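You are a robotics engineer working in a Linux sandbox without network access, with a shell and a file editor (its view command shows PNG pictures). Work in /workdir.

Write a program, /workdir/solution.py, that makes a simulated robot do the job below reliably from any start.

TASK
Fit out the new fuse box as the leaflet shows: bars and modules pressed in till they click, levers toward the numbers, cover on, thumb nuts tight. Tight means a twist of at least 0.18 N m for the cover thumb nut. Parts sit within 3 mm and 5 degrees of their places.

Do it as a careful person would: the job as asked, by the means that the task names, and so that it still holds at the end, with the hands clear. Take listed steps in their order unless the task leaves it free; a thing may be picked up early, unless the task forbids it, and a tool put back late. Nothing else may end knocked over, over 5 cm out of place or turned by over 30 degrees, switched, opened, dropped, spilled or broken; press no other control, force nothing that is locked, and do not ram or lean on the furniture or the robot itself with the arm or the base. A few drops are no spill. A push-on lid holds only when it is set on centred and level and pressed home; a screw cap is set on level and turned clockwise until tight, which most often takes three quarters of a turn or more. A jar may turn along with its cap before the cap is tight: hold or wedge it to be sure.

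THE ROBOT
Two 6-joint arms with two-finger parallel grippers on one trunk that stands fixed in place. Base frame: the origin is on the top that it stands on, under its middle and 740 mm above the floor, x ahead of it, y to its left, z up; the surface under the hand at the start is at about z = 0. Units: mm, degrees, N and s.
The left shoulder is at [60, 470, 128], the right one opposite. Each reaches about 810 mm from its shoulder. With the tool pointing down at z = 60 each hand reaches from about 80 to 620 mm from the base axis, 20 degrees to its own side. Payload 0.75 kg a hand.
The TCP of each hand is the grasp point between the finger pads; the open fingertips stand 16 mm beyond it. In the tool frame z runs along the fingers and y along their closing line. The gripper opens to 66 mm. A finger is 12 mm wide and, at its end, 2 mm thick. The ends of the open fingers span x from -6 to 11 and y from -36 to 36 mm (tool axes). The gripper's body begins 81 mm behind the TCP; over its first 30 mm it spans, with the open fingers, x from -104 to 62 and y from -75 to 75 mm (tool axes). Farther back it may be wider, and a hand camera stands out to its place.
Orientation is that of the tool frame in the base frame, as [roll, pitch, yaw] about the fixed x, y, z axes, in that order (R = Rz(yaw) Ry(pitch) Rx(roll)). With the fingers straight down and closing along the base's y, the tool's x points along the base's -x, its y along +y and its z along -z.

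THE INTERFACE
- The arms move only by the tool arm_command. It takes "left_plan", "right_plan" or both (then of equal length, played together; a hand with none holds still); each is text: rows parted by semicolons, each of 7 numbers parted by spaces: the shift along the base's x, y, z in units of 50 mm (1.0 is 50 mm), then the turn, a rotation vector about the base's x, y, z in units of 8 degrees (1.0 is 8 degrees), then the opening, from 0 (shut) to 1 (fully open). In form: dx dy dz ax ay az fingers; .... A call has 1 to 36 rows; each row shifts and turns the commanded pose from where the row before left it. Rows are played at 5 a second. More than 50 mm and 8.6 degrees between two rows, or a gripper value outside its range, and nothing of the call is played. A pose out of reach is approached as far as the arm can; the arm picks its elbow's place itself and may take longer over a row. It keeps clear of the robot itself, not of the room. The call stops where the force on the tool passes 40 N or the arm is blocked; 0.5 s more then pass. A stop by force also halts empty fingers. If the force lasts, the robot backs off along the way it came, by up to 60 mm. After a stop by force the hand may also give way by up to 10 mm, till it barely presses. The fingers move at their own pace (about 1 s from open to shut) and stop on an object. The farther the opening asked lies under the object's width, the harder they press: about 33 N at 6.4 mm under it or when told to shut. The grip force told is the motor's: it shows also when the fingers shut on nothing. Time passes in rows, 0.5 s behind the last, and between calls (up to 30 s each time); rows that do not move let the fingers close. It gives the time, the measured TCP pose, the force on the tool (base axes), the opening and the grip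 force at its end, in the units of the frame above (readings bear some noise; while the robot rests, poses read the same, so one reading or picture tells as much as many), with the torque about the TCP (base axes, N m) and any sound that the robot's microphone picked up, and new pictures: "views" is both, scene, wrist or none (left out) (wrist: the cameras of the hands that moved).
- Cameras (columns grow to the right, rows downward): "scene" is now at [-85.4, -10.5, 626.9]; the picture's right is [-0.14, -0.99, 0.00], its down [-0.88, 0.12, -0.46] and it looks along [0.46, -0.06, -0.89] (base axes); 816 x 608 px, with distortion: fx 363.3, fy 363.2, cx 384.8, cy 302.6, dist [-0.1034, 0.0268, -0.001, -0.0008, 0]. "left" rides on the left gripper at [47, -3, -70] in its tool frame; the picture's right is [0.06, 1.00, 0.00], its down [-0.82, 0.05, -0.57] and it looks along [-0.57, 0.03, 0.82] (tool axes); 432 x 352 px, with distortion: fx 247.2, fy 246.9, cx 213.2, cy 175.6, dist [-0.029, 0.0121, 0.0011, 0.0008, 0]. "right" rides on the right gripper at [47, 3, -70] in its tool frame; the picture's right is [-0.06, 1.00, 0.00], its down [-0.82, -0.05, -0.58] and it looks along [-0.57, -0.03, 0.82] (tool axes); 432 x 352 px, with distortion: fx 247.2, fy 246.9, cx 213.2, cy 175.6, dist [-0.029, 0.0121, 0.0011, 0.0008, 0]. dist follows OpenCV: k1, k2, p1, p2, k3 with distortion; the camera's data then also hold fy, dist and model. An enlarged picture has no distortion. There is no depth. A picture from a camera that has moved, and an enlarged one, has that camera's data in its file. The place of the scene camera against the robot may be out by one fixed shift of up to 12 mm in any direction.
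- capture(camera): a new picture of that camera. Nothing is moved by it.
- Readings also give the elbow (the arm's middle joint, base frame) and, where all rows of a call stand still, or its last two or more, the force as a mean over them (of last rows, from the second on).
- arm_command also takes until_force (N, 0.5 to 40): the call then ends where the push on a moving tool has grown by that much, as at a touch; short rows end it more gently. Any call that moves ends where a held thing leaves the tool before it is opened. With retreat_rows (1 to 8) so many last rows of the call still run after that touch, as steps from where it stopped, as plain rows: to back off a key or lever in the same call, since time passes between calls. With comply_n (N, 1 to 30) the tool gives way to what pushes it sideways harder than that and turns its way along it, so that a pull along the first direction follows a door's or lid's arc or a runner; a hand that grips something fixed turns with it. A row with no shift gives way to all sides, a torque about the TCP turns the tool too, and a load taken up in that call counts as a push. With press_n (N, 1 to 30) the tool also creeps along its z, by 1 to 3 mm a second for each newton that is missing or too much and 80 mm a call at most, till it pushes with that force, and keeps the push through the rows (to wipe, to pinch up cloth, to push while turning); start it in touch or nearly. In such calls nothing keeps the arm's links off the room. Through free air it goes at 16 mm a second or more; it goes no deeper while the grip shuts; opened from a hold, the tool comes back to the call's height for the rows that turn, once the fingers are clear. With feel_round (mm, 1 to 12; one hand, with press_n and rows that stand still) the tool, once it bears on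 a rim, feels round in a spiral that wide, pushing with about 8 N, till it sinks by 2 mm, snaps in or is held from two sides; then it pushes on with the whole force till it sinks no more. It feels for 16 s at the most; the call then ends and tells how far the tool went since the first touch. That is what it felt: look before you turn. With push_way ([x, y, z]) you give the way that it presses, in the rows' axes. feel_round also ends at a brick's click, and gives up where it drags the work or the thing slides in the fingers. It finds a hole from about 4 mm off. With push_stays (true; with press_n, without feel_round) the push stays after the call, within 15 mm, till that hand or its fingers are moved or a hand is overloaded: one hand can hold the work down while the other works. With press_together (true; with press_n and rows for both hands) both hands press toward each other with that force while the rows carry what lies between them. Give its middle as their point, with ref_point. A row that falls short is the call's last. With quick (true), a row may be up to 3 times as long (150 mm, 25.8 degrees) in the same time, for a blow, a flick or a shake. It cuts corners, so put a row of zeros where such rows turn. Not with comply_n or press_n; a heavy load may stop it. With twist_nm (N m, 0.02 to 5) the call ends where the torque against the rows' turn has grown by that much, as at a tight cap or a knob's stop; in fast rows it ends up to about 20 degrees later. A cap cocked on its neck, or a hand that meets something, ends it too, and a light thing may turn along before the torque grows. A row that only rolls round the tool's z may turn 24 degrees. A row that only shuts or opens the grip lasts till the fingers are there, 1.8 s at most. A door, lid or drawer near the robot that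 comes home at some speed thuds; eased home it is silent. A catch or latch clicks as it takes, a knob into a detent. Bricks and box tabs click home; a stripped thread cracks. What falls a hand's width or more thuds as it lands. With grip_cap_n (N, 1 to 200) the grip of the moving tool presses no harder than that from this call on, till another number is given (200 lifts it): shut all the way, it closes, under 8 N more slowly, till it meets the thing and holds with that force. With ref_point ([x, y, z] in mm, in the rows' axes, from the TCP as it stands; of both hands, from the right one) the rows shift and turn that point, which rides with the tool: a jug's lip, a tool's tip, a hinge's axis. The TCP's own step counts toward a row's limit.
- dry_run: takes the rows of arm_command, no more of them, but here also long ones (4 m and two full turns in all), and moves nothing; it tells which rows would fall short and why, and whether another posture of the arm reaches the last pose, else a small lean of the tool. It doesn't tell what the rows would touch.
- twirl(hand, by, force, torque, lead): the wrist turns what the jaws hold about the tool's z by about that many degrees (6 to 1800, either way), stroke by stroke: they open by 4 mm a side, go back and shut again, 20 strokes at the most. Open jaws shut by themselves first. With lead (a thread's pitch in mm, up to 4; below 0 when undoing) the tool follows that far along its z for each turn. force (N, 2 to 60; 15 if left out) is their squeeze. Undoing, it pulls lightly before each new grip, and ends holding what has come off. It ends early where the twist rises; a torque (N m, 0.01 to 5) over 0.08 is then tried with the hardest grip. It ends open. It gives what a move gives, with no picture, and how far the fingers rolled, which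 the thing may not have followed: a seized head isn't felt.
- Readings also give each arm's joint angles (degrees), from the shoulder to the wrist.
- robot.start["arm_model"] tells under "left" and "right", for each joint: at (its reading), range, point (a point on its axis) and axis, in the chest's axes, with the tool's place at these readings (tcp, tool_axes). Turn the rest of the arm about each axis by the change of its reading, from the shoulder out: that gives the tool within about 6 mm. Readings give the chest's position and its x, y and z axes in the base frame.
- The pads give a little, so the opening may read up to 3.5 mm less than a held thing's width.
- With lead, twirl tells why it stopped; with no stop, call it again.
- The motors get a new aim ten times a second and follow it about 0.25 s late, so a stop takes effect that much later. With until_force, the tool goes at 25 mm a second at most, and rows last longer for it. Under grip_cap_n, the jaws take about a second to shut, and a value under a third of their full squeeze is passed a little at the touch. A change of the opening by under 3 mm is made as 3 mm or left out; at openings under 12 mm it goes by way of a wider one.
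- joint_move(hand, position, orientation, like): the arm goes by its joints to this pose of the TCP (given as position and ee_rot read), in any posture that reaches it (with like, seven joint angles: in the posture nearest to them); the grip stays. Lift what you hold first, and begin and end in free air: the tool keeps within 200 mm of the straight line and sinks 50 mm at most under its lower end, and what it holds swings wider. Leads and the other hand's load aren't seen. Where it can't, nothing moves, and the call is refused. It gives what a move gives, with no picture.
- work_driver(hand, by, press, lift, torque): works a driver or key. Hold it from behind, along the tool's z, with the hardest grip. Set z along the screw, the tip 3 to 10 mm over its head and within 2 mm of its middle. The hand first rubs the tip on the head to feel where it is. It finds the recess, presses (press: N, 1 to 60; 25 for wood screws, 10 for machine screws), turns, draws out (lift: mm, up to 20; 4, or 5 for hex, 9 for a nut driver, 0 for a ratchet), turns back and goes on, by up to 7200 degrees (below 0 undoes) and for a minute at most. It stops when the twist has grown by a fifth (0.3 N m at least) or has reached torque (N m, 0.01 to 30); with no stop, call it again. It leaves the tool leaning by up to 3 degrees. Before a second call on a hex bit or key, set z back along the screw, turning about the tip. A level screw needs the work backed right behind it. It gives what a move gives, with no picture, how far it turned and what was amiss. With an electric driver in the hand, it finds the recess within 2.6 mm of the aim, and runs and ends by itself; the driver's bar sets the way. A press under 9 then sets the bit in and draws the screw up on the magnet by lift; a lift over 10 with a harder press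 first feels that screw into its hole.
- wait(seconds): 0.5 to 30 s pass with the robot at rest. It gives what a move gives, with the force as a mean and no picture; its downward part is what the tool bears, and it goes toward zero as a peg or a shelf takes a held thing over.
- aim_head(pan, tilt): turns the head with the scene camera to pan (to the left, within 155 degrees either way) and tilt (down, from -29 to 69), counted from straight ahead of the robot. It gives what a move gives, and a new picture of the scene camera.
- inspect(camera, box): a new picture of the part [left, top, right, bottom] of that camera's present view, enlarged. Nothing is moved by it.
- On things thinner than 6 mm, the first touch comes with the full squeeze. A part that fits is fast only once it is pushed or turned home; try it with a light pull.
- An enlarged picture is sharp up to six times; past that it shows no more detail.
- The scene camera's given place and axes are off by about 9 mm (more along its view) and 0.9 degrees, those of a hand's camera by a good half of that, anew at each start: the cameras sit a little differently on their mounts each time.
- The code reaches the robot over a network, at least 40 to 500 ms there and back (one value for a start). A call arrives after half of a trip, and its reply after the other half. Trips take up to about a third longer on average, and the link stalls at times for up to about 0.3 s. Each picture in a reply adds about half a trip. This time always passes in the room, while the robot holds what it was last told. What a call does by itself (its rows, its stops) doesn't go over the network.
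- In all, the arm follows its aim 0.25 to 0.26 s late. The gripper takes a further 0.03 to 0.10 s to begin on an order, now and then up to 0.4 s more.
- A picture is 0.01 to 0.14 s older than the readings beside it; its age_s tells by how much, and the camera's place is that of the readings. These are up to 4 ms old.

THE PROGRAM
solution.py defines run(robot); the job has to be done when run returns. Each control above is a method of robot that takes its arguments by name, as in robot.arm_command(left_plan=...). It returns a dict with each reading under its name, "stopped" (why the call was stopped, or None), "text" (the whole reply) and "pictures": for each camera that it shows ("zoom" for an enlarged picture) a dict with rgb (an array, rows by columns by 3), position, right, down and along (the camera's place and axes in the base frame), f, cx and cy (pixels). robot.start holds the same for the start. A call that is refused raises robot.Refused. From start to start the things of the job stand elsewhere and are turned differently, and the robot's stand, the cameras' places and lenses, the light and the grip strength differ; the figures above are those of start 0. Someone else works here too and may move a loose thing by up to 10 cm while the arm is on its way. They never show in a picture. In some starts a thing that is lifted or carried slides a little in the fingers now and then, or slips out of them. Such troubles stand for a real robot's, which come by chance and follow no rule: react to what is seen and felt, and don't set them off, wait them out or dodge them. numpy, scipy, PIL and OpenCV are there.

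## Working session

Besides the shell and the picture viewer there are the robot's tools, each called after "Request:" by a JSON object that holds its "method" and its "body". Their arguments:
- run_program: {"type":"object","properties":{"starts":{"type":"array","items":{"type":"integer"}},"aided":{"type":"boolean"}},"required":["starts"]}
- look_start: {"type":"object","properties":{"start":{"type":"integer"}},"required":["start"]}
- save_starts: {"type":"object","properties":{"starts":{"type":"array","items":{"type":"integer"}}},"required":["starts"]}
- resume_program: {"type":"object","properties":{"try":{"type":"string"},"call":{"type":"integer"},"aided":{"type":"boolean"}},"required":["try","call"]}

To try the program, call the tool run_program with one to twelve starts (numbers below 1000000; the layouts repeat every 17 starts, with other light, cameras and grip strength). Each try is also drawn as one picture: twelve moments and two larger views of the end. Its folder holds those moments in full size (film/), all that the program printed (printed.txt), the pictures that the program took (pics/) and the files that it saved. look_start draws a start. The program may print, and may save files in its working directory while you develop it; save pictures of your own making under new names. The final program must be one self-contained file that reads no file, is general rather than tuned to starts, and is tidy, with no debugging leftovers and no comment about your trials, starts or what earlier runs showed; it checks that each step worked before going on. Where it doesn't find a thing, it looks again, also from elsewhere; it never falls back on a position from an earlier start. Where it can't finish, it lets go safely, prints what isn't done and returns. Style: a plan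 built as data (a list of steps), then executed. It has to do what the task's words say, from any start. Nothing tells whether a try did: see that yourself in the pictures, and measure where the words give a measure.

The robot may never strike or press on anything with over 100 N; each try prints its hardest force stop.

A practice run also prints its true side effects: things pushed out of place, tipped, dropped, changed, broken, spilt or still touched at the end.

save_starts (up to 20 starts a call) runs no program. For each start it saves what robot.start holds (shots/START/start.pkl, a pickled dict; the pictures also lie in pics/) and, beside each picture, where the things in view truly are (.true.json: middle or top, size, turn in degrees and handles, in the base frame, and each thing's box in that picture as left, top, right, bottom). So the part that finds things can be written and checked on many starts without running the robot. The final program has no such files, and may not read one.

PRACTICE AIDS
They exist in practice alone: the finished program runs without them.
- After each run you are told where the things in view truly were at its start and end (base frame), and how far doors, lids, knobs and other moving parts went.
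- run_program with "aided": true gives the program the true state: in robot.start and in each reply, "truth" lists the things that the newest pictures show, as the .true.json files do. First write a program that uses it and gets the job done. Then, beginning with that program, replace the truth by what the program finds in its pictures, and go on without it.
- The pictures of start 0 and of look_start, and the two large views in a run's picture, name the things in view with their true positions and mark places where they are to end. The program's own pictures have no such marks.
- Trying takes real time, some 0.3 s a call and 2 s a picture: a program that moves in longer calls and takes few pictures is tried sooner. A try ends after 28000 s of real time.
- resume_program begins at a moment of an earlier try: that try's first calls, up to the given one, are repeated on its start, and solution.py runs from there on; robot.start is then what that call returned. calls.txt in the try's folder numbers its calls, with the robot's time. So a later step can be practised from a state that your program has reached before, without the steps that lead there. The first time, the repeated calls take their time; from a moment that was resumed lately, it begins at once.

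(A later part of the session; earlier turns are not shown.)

```bash
cd /workdir && wc -l src/*.py && cat dev_full.py && cat src/i_job.py
```

```text
  155 src/a_geometry.py
  156 src/b_shapes.py
  224 src/c_parts.py
  368 src/d_vision.py
  156 src/e_arm.py
  171 src/f_planning.py
  176 src/g_table.py
   87 src/h_calibration.py
  351 src/i_job.py
 1844 total
import sys; sys.path.insert(0,'/workdir')
from lib import *
import traceback
def run(robot):
    robot=Spy(robot);t0=time.time()
    try:
        job=Job(robot);job.prepare();save(job,'prep')
        for k,st in enumerate(PLAN):
            job.carry_out(st);save(job,str(k))
            t=robot.truth()
            if 'base' in t and st.name in t: note('TRUTH',st.name,difference(inverse(t['base'])@t[st.name],st.seat),t['base'][:2,3])
        park(job.arms,job.table.room());print('DONE cpu %.0f real %.0f'%(time.process_time(),time.time()-t0))
    except Exception: note('FAILED',traceback.format_exc());print(traceback.format_exc()[-400:])


# ---------------------------------------------------------------------------
# The job
# ---------------------------------------------------------------------------

@dataclass
class Load:
    """A part in a hand, its pose in the tool's frame, and its shape as the hand's camera sees it."""
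    step: Step
    grip: Grip
    in_hand: np.ndarray
    shape: Shape

    @property
    def askew(self):
        """Whether it has slid too far in the fingers to be pressed home."""
        slide = inverse(self.in_hand) @ inverse(self.grip.T)
        tips = apply(self.grip.T, FINGER_END)
        return size(apply(slide, tips) - tips) > 5.5 or size(difference(slide, np.eye(4))[3:]) > 10


class Job:
    def __init__(self, robot):
        self.robot, self.arms = robot, [Arm(robot, hand) for hand in SHOULDERS]
        self.table = Table(robot, self.arms)
        self.failed_grips, self.seen_base = [], None

    # Getting to know the table

    def prepare(self):
        table = self.table
        park(self.arms)
        base = self.find_base()
        calibration = Calibration(table, base)
        calibration.solve()
        self.survey()
        room = table.room()
        for arm in self.arms:
            calibration.measure(arm, room)
            park([arm], room)
        note("calibrated", calibration.values, table.base[:3, 3])
        self.survey()

    def find_base(self):
        for effort, pan in itertools.product((2, 4), self.table.pans):
            self.table.face(pan)
            fit = self.table.find(BASE, effort=effort)
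            if fit:
                return fit
        raise Trouble("the base is not found")

    def survey(self):
        table, views = self.table, []
        table.leaflets = []
        for pan in table.pans:
            table.face(pan)
            table.find_leaflets()
            table.find_parts([step for step in PLAN if step not in table.seated and (not views or step not in table.loose)])
            views.append(table.view)
            note("survey", pan, len(table.leaflets), view=table.view, draw=table.things() + [(LEAFLET.shape, T) for T in table.leaflets])
        table.map_clutter(views)
        table.face(table.pans[0])

    def look_again(self):
        """Has the head find the base and the loose parts anew, since something is not as it was."""
        table, held = self.table, [arm.load.step for arm in self.arms if arm.load]
        park(self.arms, table.room())
        table.face(table.pans[0])
        table.follow_base()
        wanted = [step for step in PLAN if step not in table.seated + held]
        for pan in table.pans:
            table.face(pan)
            table.find_parts(wanted)
            wanted = [step for step in wanted if step not in table.loose]
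            note("again", pan, [step.name for step in wanted], view=table.view, draw=table.things())
            if not wanted:
                break

    # Moving parts

    def hover(self, arm, T, heights, room):
        """Goes to the greatest height over a pose that the arm can reach."""
        park([other for other in self.arms if other is not arm], room)
        postures = joints_for(arm.shoulder, raised(T, np.array(heights, float)))
        margins = joint_margin(postures)
        if margins.max() < -2:
            raise Trouble("the place is out of reach")
        arm.follow(passage(arm, room, postures[np.argmax(margins >= min(2, margins.max()))]), 2)

    def rise(self, arm, height):
        tool = arm.tool
        heights = np.arange(height, 0, -5.0)
        heights = heights[joint_margin(joints_for(arm.shoulder, raised(tool, heights))) > -3]
        if len(heights):
            arm.glide(raised(tool, heights[0]), rest=0)

    def sight_loose(self, arm, step, T, doubt):
        """The pose of a loose part near T, as the hand's camera sees it."""
        view, _ = arm.look()
        kind, tool = step.kind, view.T @ inverse(arm.mount)
        others = [(shape, P) for shape, P in self.table.things(step) if in_line(view, shape, P, kind.shape, T)]
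        others.append((fingers(round(arm.width)), tool))
        level = moved(T, 0.6 * difference(kind.levelled(T), T))
        near, far = (sight(view, kind.shape, level, spreads(d, d, 0.8, 0.35, 0.35, 0.2 if kind is NUT else 0.7 * d), others, tries)
                     for d, tries in ((doubt, 1), (9, 2)))
        fit = far if far.quality > 1.12 * near.quality else near
        colours = colour_match(view, kind.shape, fit.T, others)
        note("loose", step.name, near.quality, far.quality, colours, difference(fit.T, T), view=view, draw=[(kind.shape, fit.T), others[-1]])
        if fit.quality * np.sqrt(max(colours, 0)) < 0.24:
            raise Trouble("it is not where it was seen")
        return fit.T

    def sight_load(self, arm, view, others=(), play=1.0):
        """Sees how the part sits in the hand. It is taken to have slid only where that fits the picture much better."""
        load, tool = arm.load, view.T @ inverse(arm.mount)
        if not arm.holds:
            raise Trouble("it is not between the fingers")
        T, others = tool @ load.in_hand, [(fingers(round(arm.width)), tool), *others]
        kept, slid = (np.linalg.inv(swayed(apply(tool, FINGER_END), T, spreads(*errors, axes=tool)))
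                      for errors in (play * np.array([0.6, 0.5, 0.6, 0.4, 0.7, 0.4]), (3.5, 0.6, 3.5, 0.8, 7, 0.8)))
        near = fit_edges(view, load.shape, T, kept, others, (round(3 * play), 2, 2))
        far = sight(view, load.shape, T, slid, others, 2 if near.quality > 0.45 else 5)
        fit = far if far.quality > max(1.2 * near.quality, 0.38) else near
        note("load", near.quality, far.quality, arm.width, difference(inverse(tool) @ fit.T, load.in_hand), view=view, draw=[(load.shape, fit.T), others[0]])
        if size(difference(fit.T, T)) > 0.7:
            T, load.in_hand = fit.T, inverse(tool) @ fit.T
        return T

    def pick(self, step, arm, grip):
        table, shape = self.table, step.kind.shape
        T, arm.opening = table.loose[step], grip.opening
        heights = np.array([90.0, 75, 60, 45, 35])
        seen = apply(inverse(raised(T @ grip.T, heights) @ arm.mount), apply(T, shape.middle)[None])[:, 0]
        self.hover(arm, T @ grip.T, heights[(size(seen[:, :2]) < 0.55 * seen[:, 2]) | (heights < 40)], table.room())
        for height, doubt in ((28, 5), (10, 2), (0, 1.5)):
            T = self.sight_loose(arm, step, T, doubt)
            arm.reach(raised(T @ shift(z=grip.beside) @ grip.T, height), 2.5 if height > 10 else 1.3)
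            note("at", height, difference(arm.tool, raised(T @ shift(z=grip.beside) @ grip.T, height)), arm.reply[arm.hand + "_force"])
        if grip.beside:
            arm.glide(T @ shift(z=-1.2) @ grip.T, step=2, rest=2)
        T = self.sight_loose(arm, step, T, 1.5)
        off = difference(inverse(arm.tool) @ T, inverse(grip.T))
        note("grip", off)
        if size(off[:3]) > 4.5:
            raise Trouble("the fingers are not at it")
        arm.set_opening(0)
        arm.caught = False
        arm.load = Load(step, grip, moved(inverse(grip.T), off * (1, 0, 1, 0, 1, 0)), shape)
        del table.loose[step]
        view, _ = arm.look()
        T = self.sight_load(arm, view, play=1.7)
        arm.load.shape = as_seen(view, shape, T, [(fingers(round(arm.width)), T @ inverse(arm.load.in_hand))])
        self.rise(arm, 85)
        self.sight_load(arm, arm.look()[0])

    def let_go(self, arm, height):
        """Opens the fingers and draws them straight up."""
        arm.set_opening(arm.load.grip.opening)
        arm.load = None
        arm.glide(raised(arm.tool, 25), step=12, rest=0)
        self.rise(arm, height - 25)

    def set_down(self, arm, T):
        load, table = arm.load, self.table
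        self.hover(arm, T @ inverse(load.in_hand), (70, 55, 40), table.room())
        self.sight_load(arm, arm.look()[0])
        tool = T @ inverse(load.in_hand)
        arm.reach(raised(tool, 10), 2.5)
        arm.glide(raised(tool, -3), step=4, touching=True)
        note("down", difference(arm.tool, tool), arm.reply[arm.hand + "_force"])
        table.loose[load.step] = T
        self.let_go(arm, 35)
        table.loose[load.step] = load.step.kind.levelled(self.sight_loose(arm, load.step, T, 3))
        self.rise(arm, 45)

    def fetch(self, step):
        """Brings the part, by way of other places if need be, into a hand that can seat it."""
        table = self.table
        for _ in range(6):
            held = any(arm.load for arm in self.arms)
            if not held and step not in table.loose:
                raise Trouble("it is not found")
            leg = route(self.arms, step, table.loose.get(step), table.base @ step.seat, table.room(step), self.failed_grips)
            note("leg", step.name, leg.arm.hand, held or step.kind.grips.index(leg.grip), leg.cost, leg.final, leg.to[:3, 3], leg.to[2, :3])
            if not held:
                self.pick(step, leg.arm, leg.grip)
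            if leg.final:
                return leg.arm, inverse(table.base) @ leg.to
            self.set_down(leg.arm, leg.to)
        raise Trouble("it does not get nearer to its seat")

    # Seating parts

    def sight_base(self, arm, view, doubt, others):
        """The base's pose as the hand's camera sees it. It stands on the table, so its height and tilt are well known."""
        table, tool = self.table, view.T @ inverse(arm.mount)
        others = [(fingers(round(arm.width)), tool), *others]
        expected = moved(self.seen_base, 0.4 * difference(BASE.levelled(self.seen_base), self.seen_base))
        prior = spreads(doubt, doubt, 0.9, 0.25, 0.25, doubt / 3)
        fit = fit_edges(view, table.box, expected, prior, others, (4, 2, 2))
        if doubt > 2 or fit.quality < 0.35:
            fit = max(fit, sight(view, table.box, expected, spreads(5, 5, 1.2, 0.3, 0.3, 2), others, 2), key=lambda fit: fit.quality)
        note("base", fit.quality, difference(fit.T, self.seen_base), view=view, draw=[(table.box, fit.T), *others])
        if fit.quality < 0.25:
            raise Trouble("the base is not where it was seen")
        self.seen_base = fit.T

    def offset(self, arm, seat, doubt=1.2):
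        """How far the held part is off its seat, in the base's axes."""
        view, _ = arm.look()
        part = self.sight_load(arm, view, [(self.table.box, self.seen_base)])
        self.sight_base(arm, view, doubt, [(arm.load.shape, part)])
        return difference(inverse(self.seen_base) @ part, seat)

    def over_seat(self, arm, seat, x, z):
        """The tool's pose that holds the part that far from its seat."""
        return self.seen_base @ shift(x, 0, z) @ seat @ inverse(arm.load.in_hand)

    def line_up(self, arm, seat, x, z, within):
        for _ in range(4):
            if arm.load.askew:
                raise Trouble("it has slid in the fingers")
            arm.glide(self.over_seat(arm, seat, x, z), rest=2, step=15)
            off = self.offset(arm, seat) - (x, 0, z, 0, 0, 0)
            note("line", x, z, off)
            if size(off[:2]) < within and abs(off[2]) < 4 and size(off[3:]) < 1.5:
                break

    def approach(self, arm, seat):
        """Brings the held part over its seat, or beside it where it has a neighbour."""
        table, way = self.table, arm.load.step.fastening
        self.seen_base = table.base
        self.hover(arm, self.over_seat(arm, seat, way.beside, 0), way.over + np.array([12, 6, 0]), table.room())
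        off = self.offset(arm, seat, 3)
        note("hover", off)
        if size(off[:2] - (way.beside, 0)) > 2.5 or size(off[3:]) > 1.5:
            self.line_up(arm, seat, way.beside, way.over, 2.5)
        self.line_up(arm, seat, way.beside * 0.7, way.stages[0], 3.0)

    def lower(self, arm, seat):
        """Lets the part down into its guides; tells whether it has found them."""
        way = arm.load.step.fastening
        self.line_up(arm, seat, way.beside * 0.15, way.stages[1], 1.6)
        arm.glide(*(self.over_seat(arm, seat, -0.04 * way.beside, z) for z in (way.stages[1] - 3, way.resting - 2)),
                  step=4, rest=2, touching=True)
        off = self.offset(arm, seat)
        note("lowered", off, arm.reply[arm.hand + "_force"], arm.caught)
        return arm.caught or (off[2] < way.guided + 3 * (np.abs(off[:2]).max() < 1.0) and size(off[:2]) < 3.5)

    def click_in(self, arm, seat):
        """Presses the part harder and harder till it clicks; tells whether it is home."""
        height = np.inf
        for force in (10, 14, 18, 22, 27, 32, 36):
            arm.press(apply(self.seen_base, seat[:3, 3]), force)
            off = self.offset(arm, seat)
            note("pressed", force, arm.caught, off, arm.reply[arm.hand + "_force"])
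            if arm.caught and (off[2] < 1.2 or off[2] > height - 0.3):
                break
            if not arm.caught and (size(off[3:]) > 5 or (force > 20 and off[2] > arm.load.step.fastening.guided)):
                return False
            height = off[2]
        return arm.caught or off[2] < 1.2

    def lay_on(self, arm, seat):
        """Bears lightly on the cover; tells whether it lies flat on its posts."""
        arm.press(apply(arm.tool, FINGER_END), 5)
        off = self.offset(arm, seat)
        note("laid", off)
        return off[2] < 2.0 and size(off[3:5]) < 1.5

    def screw_on(self, arm, seat):
        """Turns the nut stroke by stroke till it is down and has withstood the twist in two grips running."""
        load, stops = arm.load, 0
        angles, arm.caught = np.arange(6.0, load.step.fastening.stroke + 1, 6.0), True
        for stroke in range(24):
            off = difference(inverse(self.seen_base) @ arm.tool @ load.in_hand, seat)
            nut, press = self.seen_base @ shift(*off[:3]) @ seat, 2.0 if off[2] > load.step.fastening.resting - 1 else 0.5
            way = raised(nut, -PITCH * angles / 360 - press) @ turn(2, -angles) @ inverse(load.in_hand)
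            reply = arm.follow(joints_for(arm.shoulder, way), 2, touching=True, twist_nm=TWIST)
            stops = stops + 1 if "torque" in (reply["stopped"] or "") and arm.holds else 0
            turned = size(difference(arm.tool @ load.in_hand, nut)[3:])
            note("stroke", stroke, off[2], turned, reply["stopped"], reply[arm.hand + "_force"], reply[arm.hand + "_moment"], arm.width)
            if stops >= 2 and off[2] < 1.8:
                return True
            arm.set_opening(load.grip.opening)
            if turned > angles[0]:
                back = raised(nut, 1.0) @ turn(2, angles[0] - angles[angles < turned][::-1]) @ inverse(load.in_hand)
                arm.follow(joints_for(arm.shoulder, back), 2)
            self.close_on(arm, seat, nut)
        raise Trouble("it does not get tight")

    def close_on(self, arm, seat, T):
        """Takes hold of a part that sits at its seat."""
        load = arm.load
        for _ in range(2):
            T = self.sight_seated(arm, load.step, seat, T)
            arm.reach(T @ load.grip.T, 1.3)
        load.in_hand = inverse(arm.tool) @ T
        arm.set_opening(0)

    def sight_seated(self, arm, step, seat, T):
        """The pose of a part that was let go at or just over its seat."""
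        view, _ = arm.look()
        tool, before = view.T @ inverse(arm.mount), self.seen_base
        self.sight_base(arm, view, 1.2, [(step.kind.shape, T)])
        T = self.seen_base @ shift(z=difference(inverse(before) @ T, seat)[2]) @ seat
        others = [(self.table.box, self.seen_base), (fingers(round(arm.width)), tool)]
        fit = sight(view, step.kind.shape, T, spreads(1, 1, 1.5, 0.5, 1.5, 0.5, axes=self.seen_base), others)
        colours = colour_match(view, step.kind.shape, fit.T, others)
        note("on seat", step.name, fit.quality, colours, difference(inverse(self.seen_base) @ fit.T, seat), view=view, draw=[(step.kind.shape, fit.T)])
        if fit.quality * np.sqrt(max(colours, 0)) < 0.24:
            raise Trouble("it is not at its seat")
        return fit.T

    def install(self, step):
        table = self.table
        arm, seat = self.fetch(step)
        self.approach(arm, seat)
        arm.caught = False
        for _ in range(5):
            if self.lower(arm, seat) and getattr(self, step.fastening.action)(arm, seat):
                self.let_go(arm, 45)
                self.sight_seated(arm, step, seat, self.seen_base @ seat)
                table.base = BASE.levelled(moved(table.base, 0.5 * difference(self.seen_base, table.base)))
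                table.seated.append(step)
                self.rise(arm, 30)
                return
            arm.glide(raised(arm.tool, step.fastening.stages[1] - step.fastening.resting), step=8)
        raise Trouble("it does not go home")

    def recover(self):
        """Draws the hands up, sees what they hold and looks the table over. A part that has caught is never pulled at."""
        for arm in self.arms:
            if arm.load and (arm.caught or not arm.holds):
                arm.set_opening(arm.load.grip.opening)
                arm.load = None
            if arm.tool[2, 3] < 170:
                self.rise(arm, 180 - arm.tool[2, 3])
        self.look_again()

    def carry_out(self, step):
        for attempt in range(5):
            try:
                if attempt:
                    self.recover()
                return self.install(step)
            except Trouble as trouble:
                reason = trouble
                note("TROUBLE", step.name, str(trouble))
        raise reason
```

```bash
cd /workdir && cat src/a_geometry.py src/c_parts.py src/e_arm.py
```

```text
"""Fits out the fuse box: terminal bars, modules, cover and thumb nuts.

The job is a list of steps (PLAN). For each step the part is found by matching its shape with the pictures, brought
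to its seat by as few grips as its pose and the arms' reach allow, lined up under the hand's camera and fastened.
Lengths are in millimetres and angles in degrees.
"""
import copy
import itertools
from dataclasses import dataclass, field, replace
from functools import cached_property, lru_cache

import cv2
import numpy as np
from scipy.optimize import least_squares
from scipy.spatial import ConvexHull
from scipy.spatial.transform import Rotation

RANDOM = np.random.default_rng(0)


class Trouble(Exception):
    """Something did not go as planned."""


# ---------------------------------------------------------------------------
# Poses: 4 x 4 matrices, or stacks of them
# ---------------------------------------------------------------------------

def pose(position=(0, 0, 0), rotation=None):
    T = np.zeros(np.shape(position)[:-1] + (4, 4)) + np.eye(4)
    T[..., :3, 3] = position
    if rotation is not None:
        T[..., :3, :3] = rotation
    return T


def shift(x=0.0, y=0.0, z=0.0):
    return pose(np.stack(np.broadcast_arrays(x, y, z), -1))


def turn(axis, degrees):
    """A turn about axis 0, 1 or 2."""
    angle, i, j = np.radians(degrees), (axis + 1) % 3, (axis + 2) % 3
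    T = np.zeros(np.shape(angle) + (4, 4)) + np.eye(4)
    T[..., i, i] = T[..., j, j] = np.cos(angle)
    T[..., j, i], T[..., i, j] = np.sin(angle), -np.sin(angle)
    return T


def inverse(T):
    return np.linalg.inv(T)


def apply(T, points):
    """The points in the outer frame; for a stack of poses, one set of points each."""
    origin = T[..., None, :3, 3] if T.ndim > 2 else T[:3, 3]
    return np.asarray(points, float) @ np.swapaxes(T[..., :3, :3], -1, -2) + origin


def from_vector(v):
    """The pose with shift v[:3] and rotation vector v[3:]."""
    v = np.asarray(v, float)
    return pose(v[..., :3], Rotation.from_rotvec(v[..., 3:], degrees=True).as_matrix())


def difference(A, B):
    """The shift and the turn, in the outer axes, that take pose B to pose A."""
    between = Rotation.from_matrix(A[..., :3, :3] @ np.swapaxes(B[..., :3, :3], -1, -2))
    return np.concatenate([A[..., :3, 3] - B[..., :3, 3], between.as_rotvec(degrees=True)], -1)


def moved(T, v):
    """Pose T after a shift and a turn about its own origin, both in the outer axes."""
    step = from_vector(v)
    return pose(T[..., :3, 3] + step[..., :3, 3], step[..., :3, :3] @ T[..., :3, :3])


def raised(T, height):
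    return shift(z=height) @ T


def size(v):
    return np.linalg.norm(v, axis=-1)


def unit(v):
    return v / (size(v)[..., None] + 1e-12)


def spreads(*sigmas, axes=None):
    """The information matrix for these standard errors of shift and turn, along the axes of a pose."""
    R = np.kron(np.eye(2), np.eye(3) if axes is None else axes[:3, :3])
    return R @ np.diag(1.0 / np.square(sigmas)) @ R.T


def evenly(shift_error, turn_error):
    return spreads(*[shift_error] * 3, *[turn_error] * 3)


def swayed(centre, T, information):
    """The covariance of the pose T when it moves with a frame at `centre`, whose pose is known that well."""
    lever = np.eye(6)
    lever[:3, 3:] = np.radians(np.cross(np.eye(3), T[:3, 3] - centre)).T
    return lever @ np.linalg.inv(information) @ lever.T


DOWN = turn(1, 180)

# ---------------------------------------------------------------------------
# Arm kinematics. Joints: waist, shoulder, elbow, forearm roll, wrist, hand roll
# ---------------------------------------------------------------------------

SHOULDERS = {"left": np.array([60.0, 470.0, 128.0]), "right": np.array([60.0, -470.0, 128.0])}
UPPER_ARM, ELBOW_OFFSET, FOREARM, HAND_LENGTH = 300.0, 60.0, 300.0, 199.7
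JOINT_AXES = (2, 1, 1, 2, 1, 2)
JOINT_LOW = np.array([-150.0, -75.0, 20.0, -115.0, 18.0, -168.0])
JOINT_HIGH = np.array([150.0, 70.0, 160.0, 115.0, 122.0, 168.0])


def joint_frames(shoulder, q):
    """Frames after each of the six joints, and the tool's."""
    q = np.moveaxis(np.asarray(q, float), -1, 0)
    steps = [pose(shoulder) @ turn(2, q[0]), turn(1, q[1]), shift(ELBOW_OFFSET, 0, UPPER_ARM) @ turn(1, q[2]),
             turn(2, q[3]), shift(z=FOREARM) @ turn(1, q[4]), turn(2, q[5]), shift(z=HAND_LENGTH)]
    return list(itertools.accumulate(steps, np.matmul))


def tool_pose(shoulder, q):
    return joint_frames(shoulder, q)[-1]


def joints_for(shoulder, T):
    """Joint angles for a tool pose, with the elbow up; not numbers where it is too far."""
    wrist = T[..., :3, 3] - HAND_LENGTH * T[..., :3, 2] - shoulder
    upper, far = np.hypot(UPPER_ARM, ELBOW_OFFSET), size(wrist)
    line = np.arctan2(size(wrist[..., :2]), wrist[..., 2])
    with np.errstate(invalid="ignore"):
        first = line - np.arccos((upper ** 2 + far ** 2 - FOREARM ** 2) / (2 * upper * far))
        second = line + np.arccos((FOREARM ** 2 + far ** 2 - upper ** 2) / (2 * FOREARM * far))
    waist, lift = np.arctan2(wrist[..., 1], wrist[..., 0]), first - np.arctan2(ELBOW_OFFSET, UPPER_ARM)
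    M = turn(1, -np.degrees(second)) @ turn(2, -np.degrees(waist)) @ T
    return np.degrees(np.stack([waist, lift, second - lift, np.arctan2(M[..., 1, 2], M[..., 0, 2]),
                                np.arccos(np.clip(M[..., 2, 2], -1, 1)), np.arctan2(M[..., 2, 1], -M[..., 2, 0])], -1))


def joint_margin(q):
    """Degrees left to the nearest limit. The wrist bends less where the gripper's back faces the forearm."""
    folded = JOINT_HIGH[4] - 0.45 * (np.abs(q[..., 5]) - 125.0) - q[..., 4]
    return np.nan_to_num(np.minimum(np.minimum(q - JOINT_LOW, JOINT_HIGH - q).min(-1), folded), nan=-1e3)


def wrist_reach(q):
    """The level distance from the shoulder to the wrist."""
    lift, forearm = np.radians(q[..., 1]), np.radians(q[..., 1] + q[..., 2])
    return UPPER_ARM * np.sin(lift) + ELBOW_OFFSET * np.cos(lift) + FOREARM * np.sin(forearm)


# ---------------------------------------------------------------------------
# The things of the job. The base's x runs along the rail toward slot 10, its y away from the numbers
# ---------------------------------------------------------------------------

SIDES = (-1, 1)
SLOT_PITCH, STUD_X, STUD_Y, HOLDER_X, HOLDER_Y = 18.0, 98.0, -60.0, 46.0, 61.6
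FLOOR, RAIL_TOP, BLADE_TOP, HOLDER_FLOOR, HOLDER_TOP, POST_TOP, STUD_TOP = 23.3, 29.0, 32.8, 35.5, 41.0, 71.2, 81.0
FINGER_END, FULL_OPENING = np.array([3.4, 0.0, 16.0]), 66.0


def base_pieces():
    pieces = [block("wood", -135, 135, -98, 98, 0, 18), block("floor", -114.3, 114.3, -79.2, 79.2, 18, FLOOR),
              *frame("white", 0, 0, (116.9, 81.8), (114.3, 79.2), 18, 38.6),
              block("steel", -100.5, 100.5, -17, 17, FLOOR, RAIL_TOP)]
    pieces += [block("copper", x - 0.5, x + 0.5, 24, 34.8, FLOOR, BLADE_TOP) for x in (np.arange(10) - 4.5) * SLOT_PITCH]
    for side in SIDES:
        x = side * HOLDER_X
        pieces += [block("white", x - 38.2, x + 38.2, HOLDER_Y - 10.7, HOLDER_Y + 10.7, FLOOR, HOLDER_FLOOR),
                   *frame("white", x, HOLDER_Y, (38.2, 10.7), (35.5, 8.0), HOLDER_FLOOR, HOLDER_TOP),
                   rod("white", side * 104, 60, 6, FLOOR, POST_TOP), rod("white", side * STUD_X, STUD_Y, 7, FLOOR, POST_TOP),
                   rod("brass", side * STUD_X, STUD_Y, 2.9, POST_TOP, STUD_TOP, 12)]
    return pieces


def module_pieces(slots, nose, lever=None):
    """A body on two feet, one of them slit for the blades; on top the nose with its lever and label."""
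    w = slots * SLOT_PITCH / 2 - 0.4
    pieces = [block("grey", -w, w, -40.5, 40.5, 10, 44), block(nose, -w, w, -22.5, 22.5, 44, 65.6),
              loft("grey", (0.8 - w, w - 0.8, -40.5, -19.5, 0), (-w, w, -40.5, -17.9, 2.2), (-w, w, -40.5, -17.9, 10))]
    blades = (np.arange(slots) - (slots - 1) / 2) * SLOT_PITCH
    pieces += [loft("grey", (a + 0.8, b - 0.8, 19.5, 40.5, 0), (a, b, 17.9, 40.5, 2.2), (a, b, 17.9, 40.5, 10))
               for a, b in zip([-w, *blades + 1.1], [*blades - 1.1, w])]
    if lever:
        pieces += [loft(lever, (1.9 - w, w - 1.9, -18, -7.6, 65.6), (1.9 - w, w - 1.9, -18, -13, 74)),
                   block("white", 1.4 - w, w - 1.4, 3, 19.1, 65.6, 66.3)]
    return pieces


def bar_pieces(colour):
    return [loft(colour, (-34, 34, -6, 6, 0), (-35, 35, -7, 7, 1.6), (-35, 35, -7, 7, 18)),
            block("brass", -31, 31, -4, 4, 18, 22.8), *(rod("grey", x, 0, 2.8, 22.8, 23.5, 9) for x in np.arange(-3, 4) * 8.5)]


def cover_pieces():
    return [*frame("white", 0, 0, (121, 86), (118, 83), 0, 41), *frame("white", 0, 0, (121, 86), (91, 23.5), 41, 44),
            block("slate", -45, 45, -59.7, -44, 44, 61.2),
            *(rod("dark", side * STUD_X, STUD_Y, 4, 44, 44.2, 12) for side in SIDES)]


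def finger_pieces(opening, padding=0.0, whole=False):
    levels = ((-1.6, 8.4, 0.0, 1.5, 16), (-14.8, 16.2, 3.6, 18.4, -22))
    if whole:
        levels = (levels[0], (-22, 24, 4.0, 28.0, -42), (-22, 24, 4.0, 30.0, -62))
    return [loft("dark", *((x0 - padding, x1 + padding, side * (opening / 2 + inner - padding),
                            side * (opening / 2 + outer + padding), z + padding) for x0, x1, inner, outer, z in levels))
            for side in SIDES]


@lru_cache(maxsize=None)
def fingers(opening):
    """The fingers as they hide things from the hand's camera."""
    return Shape(finger_pieces(opening, 1.5, True))


GRIPPER_BODY = Shape([block("dark", -32, 30, -77, 77, -102, -78), block("dark", -107, -32, -26, 26, -135, -88),
                      block("dark", 30, 64, -14, 14, -94, -66), block("dark", -40, 38, -32, 32, -225, -102)], 15)


@dataclass(eq=False)
class Grip:
    """A way to hold a part: the tool's pose in the part's frame. The fingers come down `beside` off it along its z."""
    T: np.ndarray
    width: float
    opening: float
    seat_cost: float = np.inf
    pick_cost: float = 0.0
    beside: float = 0.0


def grips(end, way, width, opening, **notes):
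    """The two grips that bring the fingers' ends to a point, with the tool turned by `way` from straight down."""
    return [Grip(pose(end) @ way @ DOWN @ turn(2, flip) @ pose(-FINGER_END), width, opening, **notes) for flip in (0, 180)]


def module_grips(slots):
    """By the ends of the nose, from above or slanting from either side; when it lies, also by label and underside."""
    found = []
    for lean in (0, 15, -15, 30, -30, 45, -45, 60, -60, 75, -75, 90, -90):
        sine = np.sin(np.radians(lean))
        end = (-sine * (4.0 if slots == 1 else 1.0), 0, 50.0 + 2.5 * abs(sine) + max(0.0, abs(lean) - 55) / 6)
        found += grips(end, turn(1, lean), 45, 59, seat_cost={0: 0, 15: 8}.get(lean, np.inf))
    for grip in found:
        grip.seat_cost += 1.5 * (grip.T[0, 0] < 0)  # from the neighbour's side the hand's camera sees less
    for side, lean in itertools.product(SIDES, (0, 15, -15, 28, -28)):
        way = turn(1, side * 90) @ turn(2, 90) @ turn(1, lean)
        end = (side * (slots * SLOT_PITCH / 2 - 11.0), 5.0 - 5.0 * way[1, 2], 38.0)
        found += grips(end, way, 56, FULL_OPENING, pick_cost=5)
    return found


def bar_grips():
    """Across the body when it stands; across body and brass when it lies; by the brass's ends to stand it up."""
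    found = []
    for lean in (0, 18, -18, 35, -35):
        low = 5.0 * abs(np.sin(np.radians(lean)))
        found += grips((0, 0, 12.5 + low * 0.7), turn(1, lean), 14, 26, seat_cost={0: 0, 18: 8}.get(abs(lean), np.inf))
        for side in SIDES:
            found += grips((0, side * (3.5 - low), 11.5), turn(0, side * 90) @ turn(1, lean), 23, 36)
    for side, lean in itertools.product(SIDES, (30, 38, 46, 54, 62)):
        sine, cosine = np.sin(np.radians(lean)), np.cos(np.radians(lean))
        found += grips((0, side * (4.5 - 5.0 * cosine), 18.0 + 5.0 * sine), turn(0, side * lean) @ turn(2, 90), 62, 66,
                       beside=4.5)
    return found


def nut_grips():
    """Across the knurl: from above to screw it on, slanting to fetch it from afar."""
    return [grip for yaw in range(0, 180, 30) for lean in (0, 20, -20, 35, -35)
            for grip in grips((0, 0, 4.0 + abs(lean) / 12), turn(2, yaw) @ turn(1, lean), 26, 40, seat_cost=np.inf if lean else 0)]


def cover_grips():
    return [grip for lean in (0, 15, -15, 30, -30)
            for grip in grips((0, -52, 46.0 + abs(lean) / 12), turn(1, lean), 16, 30, seat_cost=abs(lean) / 5)]


@dataclass(eq=False)
class Kind:
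    """A shape, the colour that gives it away, the ways it can rest and be held, and the turns that change nothing."""
    shape: Shape
    colour: str
    sides: tuple = (np.eye(4),)
    grips: list = field(default_factory=list)
    symmetries: tuple = (0,)
    swing: float = 180.0

    @cached_property
    def rests(self):
        """Its poses on the table, with its middle over the origin."""
        turned = [apply(side, self.shape.vertices) for side in self.sides]
        return np.array([pose(-np.r_[(v.min(0) + v.max(0))[:2] / 2, v[:, 2].min()]) @ side
                         for v, side in zip(turned, self.sides)])

    def rest_of(self, T):
        return self.rests[np.argmax(self.rests[:, 2, :3] @ T[2, :3])]

    def levelled(self, T):
        """The nearest pose in which it rests on the table."""
        between, middle = T @ inverse(self.rest_of(T)), apply(T, self.shape.middle)
        level = turn(2, np.degrees(np.arctan2(between[1, 0] - between[0, 1], between[0, 0] + between[1, 1]))) @ self.rest_of(T)
        return shift(*(middle - apply(level, self.shape.middle))[:2]) @ level

    def lookalikes(self, T):
        """The ways in which it could rest in the same place and direction."""
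        return [T @ inverse(self.rest_of(T)) @ turn(2, yaw) @ rest for rest in self.rests for yaw in (0, 180)]


def module(slots, nose, lever=None):
    sides = (np.eye(4), turn(1, -90), turn(1, 90))
    return Kind(Shape(module_pieces(slots, nose, lever), 1.5), nose, sides, module_grips(slots))


def bar(colour):
    return Kind(Shape(bar_pieces(colour), 1.2), colour, (np.eye(4), turn(0, 90)), bar_grips(), (0, 180))


BASE = Kind(Shape(base_pieces(), 2.5), "steel")
LEAFLET_STEPS = Shape([block("white", -half, half, -212, 212, 0, 275 - 2.7 * half) for half in np.arange(7, 100, 5)])
LEAFLET = Kind(Shape([loft("white", (-96.5, 96.5, -210, 210, 0), (-1.5, 1.5, -210, 210, 265))], 6), "white", swing=10.0)
COVER = Kind(Shape(cover_pieces(), 2.5), "slate", grips=cover_grips())
NUT = Kind(Shape([rod("dark", 0, 0, 12.7, 5.8, 17, 24), rod("dark", 0, 0, 7, 0, 5.8)], 1.2), "dark", grips=nut_grips(),
           symmetries=tuple(range(0, 360, 30)))


@dataclass(eq=False)
class Fastening:
    """How a part comes home. The heights count from its seat."""
    action: str
    over: float  # it passes over the other parts
    stages: tuple  # it is lined up
    guided: float  # it is within its guides
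    resting: float  # it bears on its catch, seat or thread
    beside: float = 0.0  # how far aside it comes down, to keep off a neighbour
    stroke: int = 0  # how far it is turned with each grip


CLIP = Fastening("click_in", 50, (24, 12), 4.0, 3.0)
FIRST_ON_RAIL = Fastening("click_in", 60, (28, 15), 7.5, 5.0)
NEXT_ON_RAIL = Fastening("click_in", 82, (32, 15), 7.5, 5.0, beside=6.0)
LAY_ON = Fastening("lay_on", 60, (36, 23), 5.0, 0.0)
SCREW_ON = Fastening("screw_on", 35, (22, 15), 7.0, 5.5, stroke=180)
PITCH, TWIST = 1.0, 0.25


@dataclass(eq=False)
class Step:
    """One part of the leaflet: its seat on the base, and how it is fastened there."""
    name: str
    kind: Kind
    seat: np.ndarray
    fastening: Fastening


def slot(first, last=None):
    return shift(((first + (last or first)) / 2 - 5.5) * SLOT_PITCH, 0, FLOOR)


PLAN = [
    Step("neutral bar", bar("blue"), shift(-HOLDER_X, HOLDER_Y, HOLDER_FLOOR), CLIP),
    Step("earth bar", bar("green"), shift(HOLDER_X, HOLDER_Y, HOLDER_FLOOR), CLIP),
    Step("main switch", module(2, "red", "dark"), slot(1, 2), FIRST_ON_RAIL),
    Step("earth leakage switch", module(2, "dark", "white"), slot(3, 4), NEXT_ON_RAIL),
    Step("yellow breaker", module(1, "yellow", "dark"), slot(5), NEXT_ON_RAIL),
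    Step("blue breaker", module(1, "blue", "dark"), slot(6), NEXT_ON_RAIL),
    Step("orange breaker", module(1, "orange", "dark"), slot(7), NEXT_ON_RAIL),
    Step("green breaker", module(1, "green", "dark"), slot(8), NEXT_ON_RAIL),
    Step("purple breaker", module(1, "purple", "dark"), slot(9), NEXT_ON_RAIL),
    Step("blank module", module(1, "white"), slot(10), NEXT_ON_RAIL),
    Step("cover", COVER, shift(0, 0, POST_TOP - 41), LAY_ON),
    Step("first thumb nut", NUT, shift(-STUD_X, STUD_Y, POST_TOP + 3), SCREW_ON),
    Step("second thumb nut", NUT, shift(STUD_X, STUD_Y, POST_TOP + 3), SCREW_ON),
]


# ---------------------------------------------------------------------------
# An arm: its soft joints, the errors of its readings and its camera
# ---------------------------------------------------------------------------

ROW_SHIFT, ROW_TURN, MOST_ROWS = 45.0, 8.2, 36
TUCKED = np.array([0.0, -15.0, 80.0, 0.0, 105.0, 0.0])
STIFFNESS = np.array([3.0, 6.0, 5.0, 2.0, 2.0, 1.0])  # N m per degree


def friction(q):
    """How far each joint trails its aim."""
    return np.array([0.125, 0.0016 * wrist_reach(q), 0.35, 0.13, 0.19, 0.12])


def sag(q):
    """How far each joint hangs beyond its aim."""
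    return np.array([0, 0.0023 * wrist_reach(q), 0.5 * np.sin(np.radians(q[1] + q[2])), 0, 0, 0])


def steps_between(a, b, step=ROW_SHIFT, angle=ROW_TURN):
    """Evenly spaced poses after a, up to b."""
    change = difference(b, a)
    count = int(np.ceil(max(size(change[:3]) / step, size(change[3:]) / angle, 1e-6)))
    return moved(a, np.arange(1, count + 1)[:, None] / count * change)


def joint_steps(shoulder, corners, step=36.0, angle=7.2):
    """Joint angles along straight lines between the corners, evenly spaced in the tool's motion."""
    fine = np.vstack([np.linspace(a, b, 24, endpoint=False) for a, b in zip(corners, corners[1:])] + [corners[-1]])
    poses = tool_pose(shoulder, fine)
    change = difference(poses[1:], poses[:-1])
    effort = np.r_[0, np.cumsum(np.maximum(size(change[:, :3]) / step, size(change[:, 3:]) / angle) + 1e-6)]
    marks = np.linspace(0, effort[-1], int(np.ceil(effort[-1])) + 1)[1:]
    return np.column_stack([np.interp(marks, effort, joint) for joint in fine.T])


class Arm:
    """Poses and joint angles are the true ones, as far as they are known, unless they are called `read`."""

    def __init__(self, robot, hand):
        self.robot, self.hand, self.reply = robot, hand, robot.start
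        self.side = 1 if hand == "left" else -1
        self.read_mount = inverse(self.read_pose) @ camera_pose(robot.start["pictures"][hand])
        self.offsets, self.shoulder, self.mount = np.zeros(6), SHOULDERS[hand], self.read_mount
        self.opening, self.lead = FULL_OPENING, np.zeros(6)
        self.load, self.caught = None, False

    @property
    def read_pose(self):
        rotation = Rotation.from_euler("xyz", self.reply[self.hand + "_ee_rot"], degrees=True)
        return pose(self.reply[self.hand + "_position"], rotation.as_matrix())

    @property
    def joints(self):
        return joints_for(SHOULDERS[self.hand], self.read_pose) + self.offsets

    @property
    def tool(self):
        return tool_pose(self.shoulder, self.joints)

    @property
    def width(self):
        return self.reply[self.hand + "_gripper_width"]

    @property
    def holds(self):
        return abs(self.width - self.load.grip.width + 1) < 4.5

    def take(self, reply):
        """Keeps the readings and minds any click. After a stop the aim is the measured pose."""
        self.reply = reply
        self.caught |= any(line.startswith("heard") and ("snap" in line or "click" in line) for line in reply["text"].splitlines())
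        if reply["stopped"]:
            self.lead = sag(self.joints)
        return reply

    def aim(self, q, lead):
        return tool_pose(SHOULDERS[self.hand], q - self.offsets + lead - sag(q))

    def rows(self, aims):
        """Rows from the present aim through others."""
        corners = [self.aim(self.joints, self.lead), *aims]
        poses = np.vstack([corners[:1]] + [steps_between(a, b) for a, b in zip(corners, corners[1:])])
        return self.still(len(poses) - 1) + np.c_[difference(poses[1:], poses[:-1]) / (50, 50, 50, 8, 8, 8), np.zeros(len(poses) - 1)]

    def still(self, count):
        return np.tile([0, 0, 0, 0, 0, 0, self.opening / FULL_OPENING], (count, 1))

    def play(self, rows, **options):
        for first in range(0, len(rows), MOST_ROWS):
            plan = {self.hand + "_plan": as_text(rows[first:first + MOST_ROWS])}
            if self.take(self.robot.arm_command(**plan, **options))["stopped"]:
                break
        return self.reply

    def follow(self, path, rest=1, touching=False, **options):
        """Goes through a list of joint angles. Each joint's aim leads it by as much as friction holds it back."""
        if joint_margin(path).min() < -8:
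            raise Trouble("the place is out of reach")
        last, lead, aims = self.joints, self.lead, []
        for q in path:
            moving = np.abs(q - last) > 0.06
            lead, last = np.where(moving, np.sign(q - last) * friction(q), lead), np.where(moving, q, last)
            aims.append(self.aim(last, lead))
        if not self.play(np.vstack([self.rows(aims), self.still(rest)]), **options)["stopped"]:
            self.lead = lead + (last - self.joints) * (1.0 if touching else 0.4)
        elif not touching:
            raise Trouble(f"the {self.hand} arm was stopped ({self.reply['stopped']})")
        return self.reply

    def glide(self, *poses, step=25.0, **options):
        """Goes in straight lines through the poses."""
        corners = [self.tool, *poses]
        line = np.vstack([steps_between(a, b, step, 6.0) for a, b in zip(corners, corners[1:])])
        return self.follow(joints_for(self.shoulder, line), **options)

    def reach(self, T, within):
        """Goes straight to a pose nearby, till the fingers' ends are that near it."""
        for _ in range(4):
            off = apply(self.tool, FINGER_END) - apply(T, FINGER_END)
            if size(off * (1, 1, 0.6)) < within and size(difference(T, self.tool)[3:]) < 0.9:
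                break
            self.glide(T, rest=2, step=15)
            if size(difference(T, self.tool)[:3]) > 4 and self.reply[self.hand + "_force"][2] > 9:
                raise Trouble("something is in the fingers' way")

    def bear(self, point, force, shares):
        """Bears straight down at a point, reaching the force by these shares of the change, a row each."""
        q = self.joints
        frames = joint_frames(self.shoulder, q)
        torques = np.array([T[:3, axis] @ np.cross(point - T[:3, 3], (0, 0, -1)) / 1000 for T, axis in zip(frames, JOINT_AXES)])
        lead = np.sign(torques) * friction(q) * (0, 1, 1, 0, 0, 0) * min(force / 4, 1) + force * torques / STIFFNESS
        if not self.play(self.rows([self.aim(q, self.lead + share * (lead - self.lead)) for share in shares]))["stopped"]:
            self.lead = lead + q - self.joints

    def press(self, point, force):
        """Presses straight down at a point for a moment and eases off again."""
        self.bear(point, force, (0.25, 0.5, 0.75, 1, 1))
        self.bear(point, 1.0, (0.5, 1))

    def set_opening(self, opening, **options):
        self.opening = min(opening, FULL_OPENING)
        return self.play(self.still(2), **options)

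    def look(self):
        """A view from the hand's camera, and the joint angles read with it."""
        height, width = self.robot.start["pictures"][self.hand]["rgb"].shape[:2]
        picture = self.robot.inspect(camera=self.hand, box=[0, 0, width, height])["pictures"]["zoom"]
        read = joints_for(SHOULDERS[self.hand], camera_pose(picture) @ inverse(self.read_mount))
        return View(picture, tool_pose(self.shoulder, read + self.offsets) @ self.mount), read


def as_text(rows):
    return ";".join(" ".join(f"{value:.5f}" for value in row) for row in rows)
```

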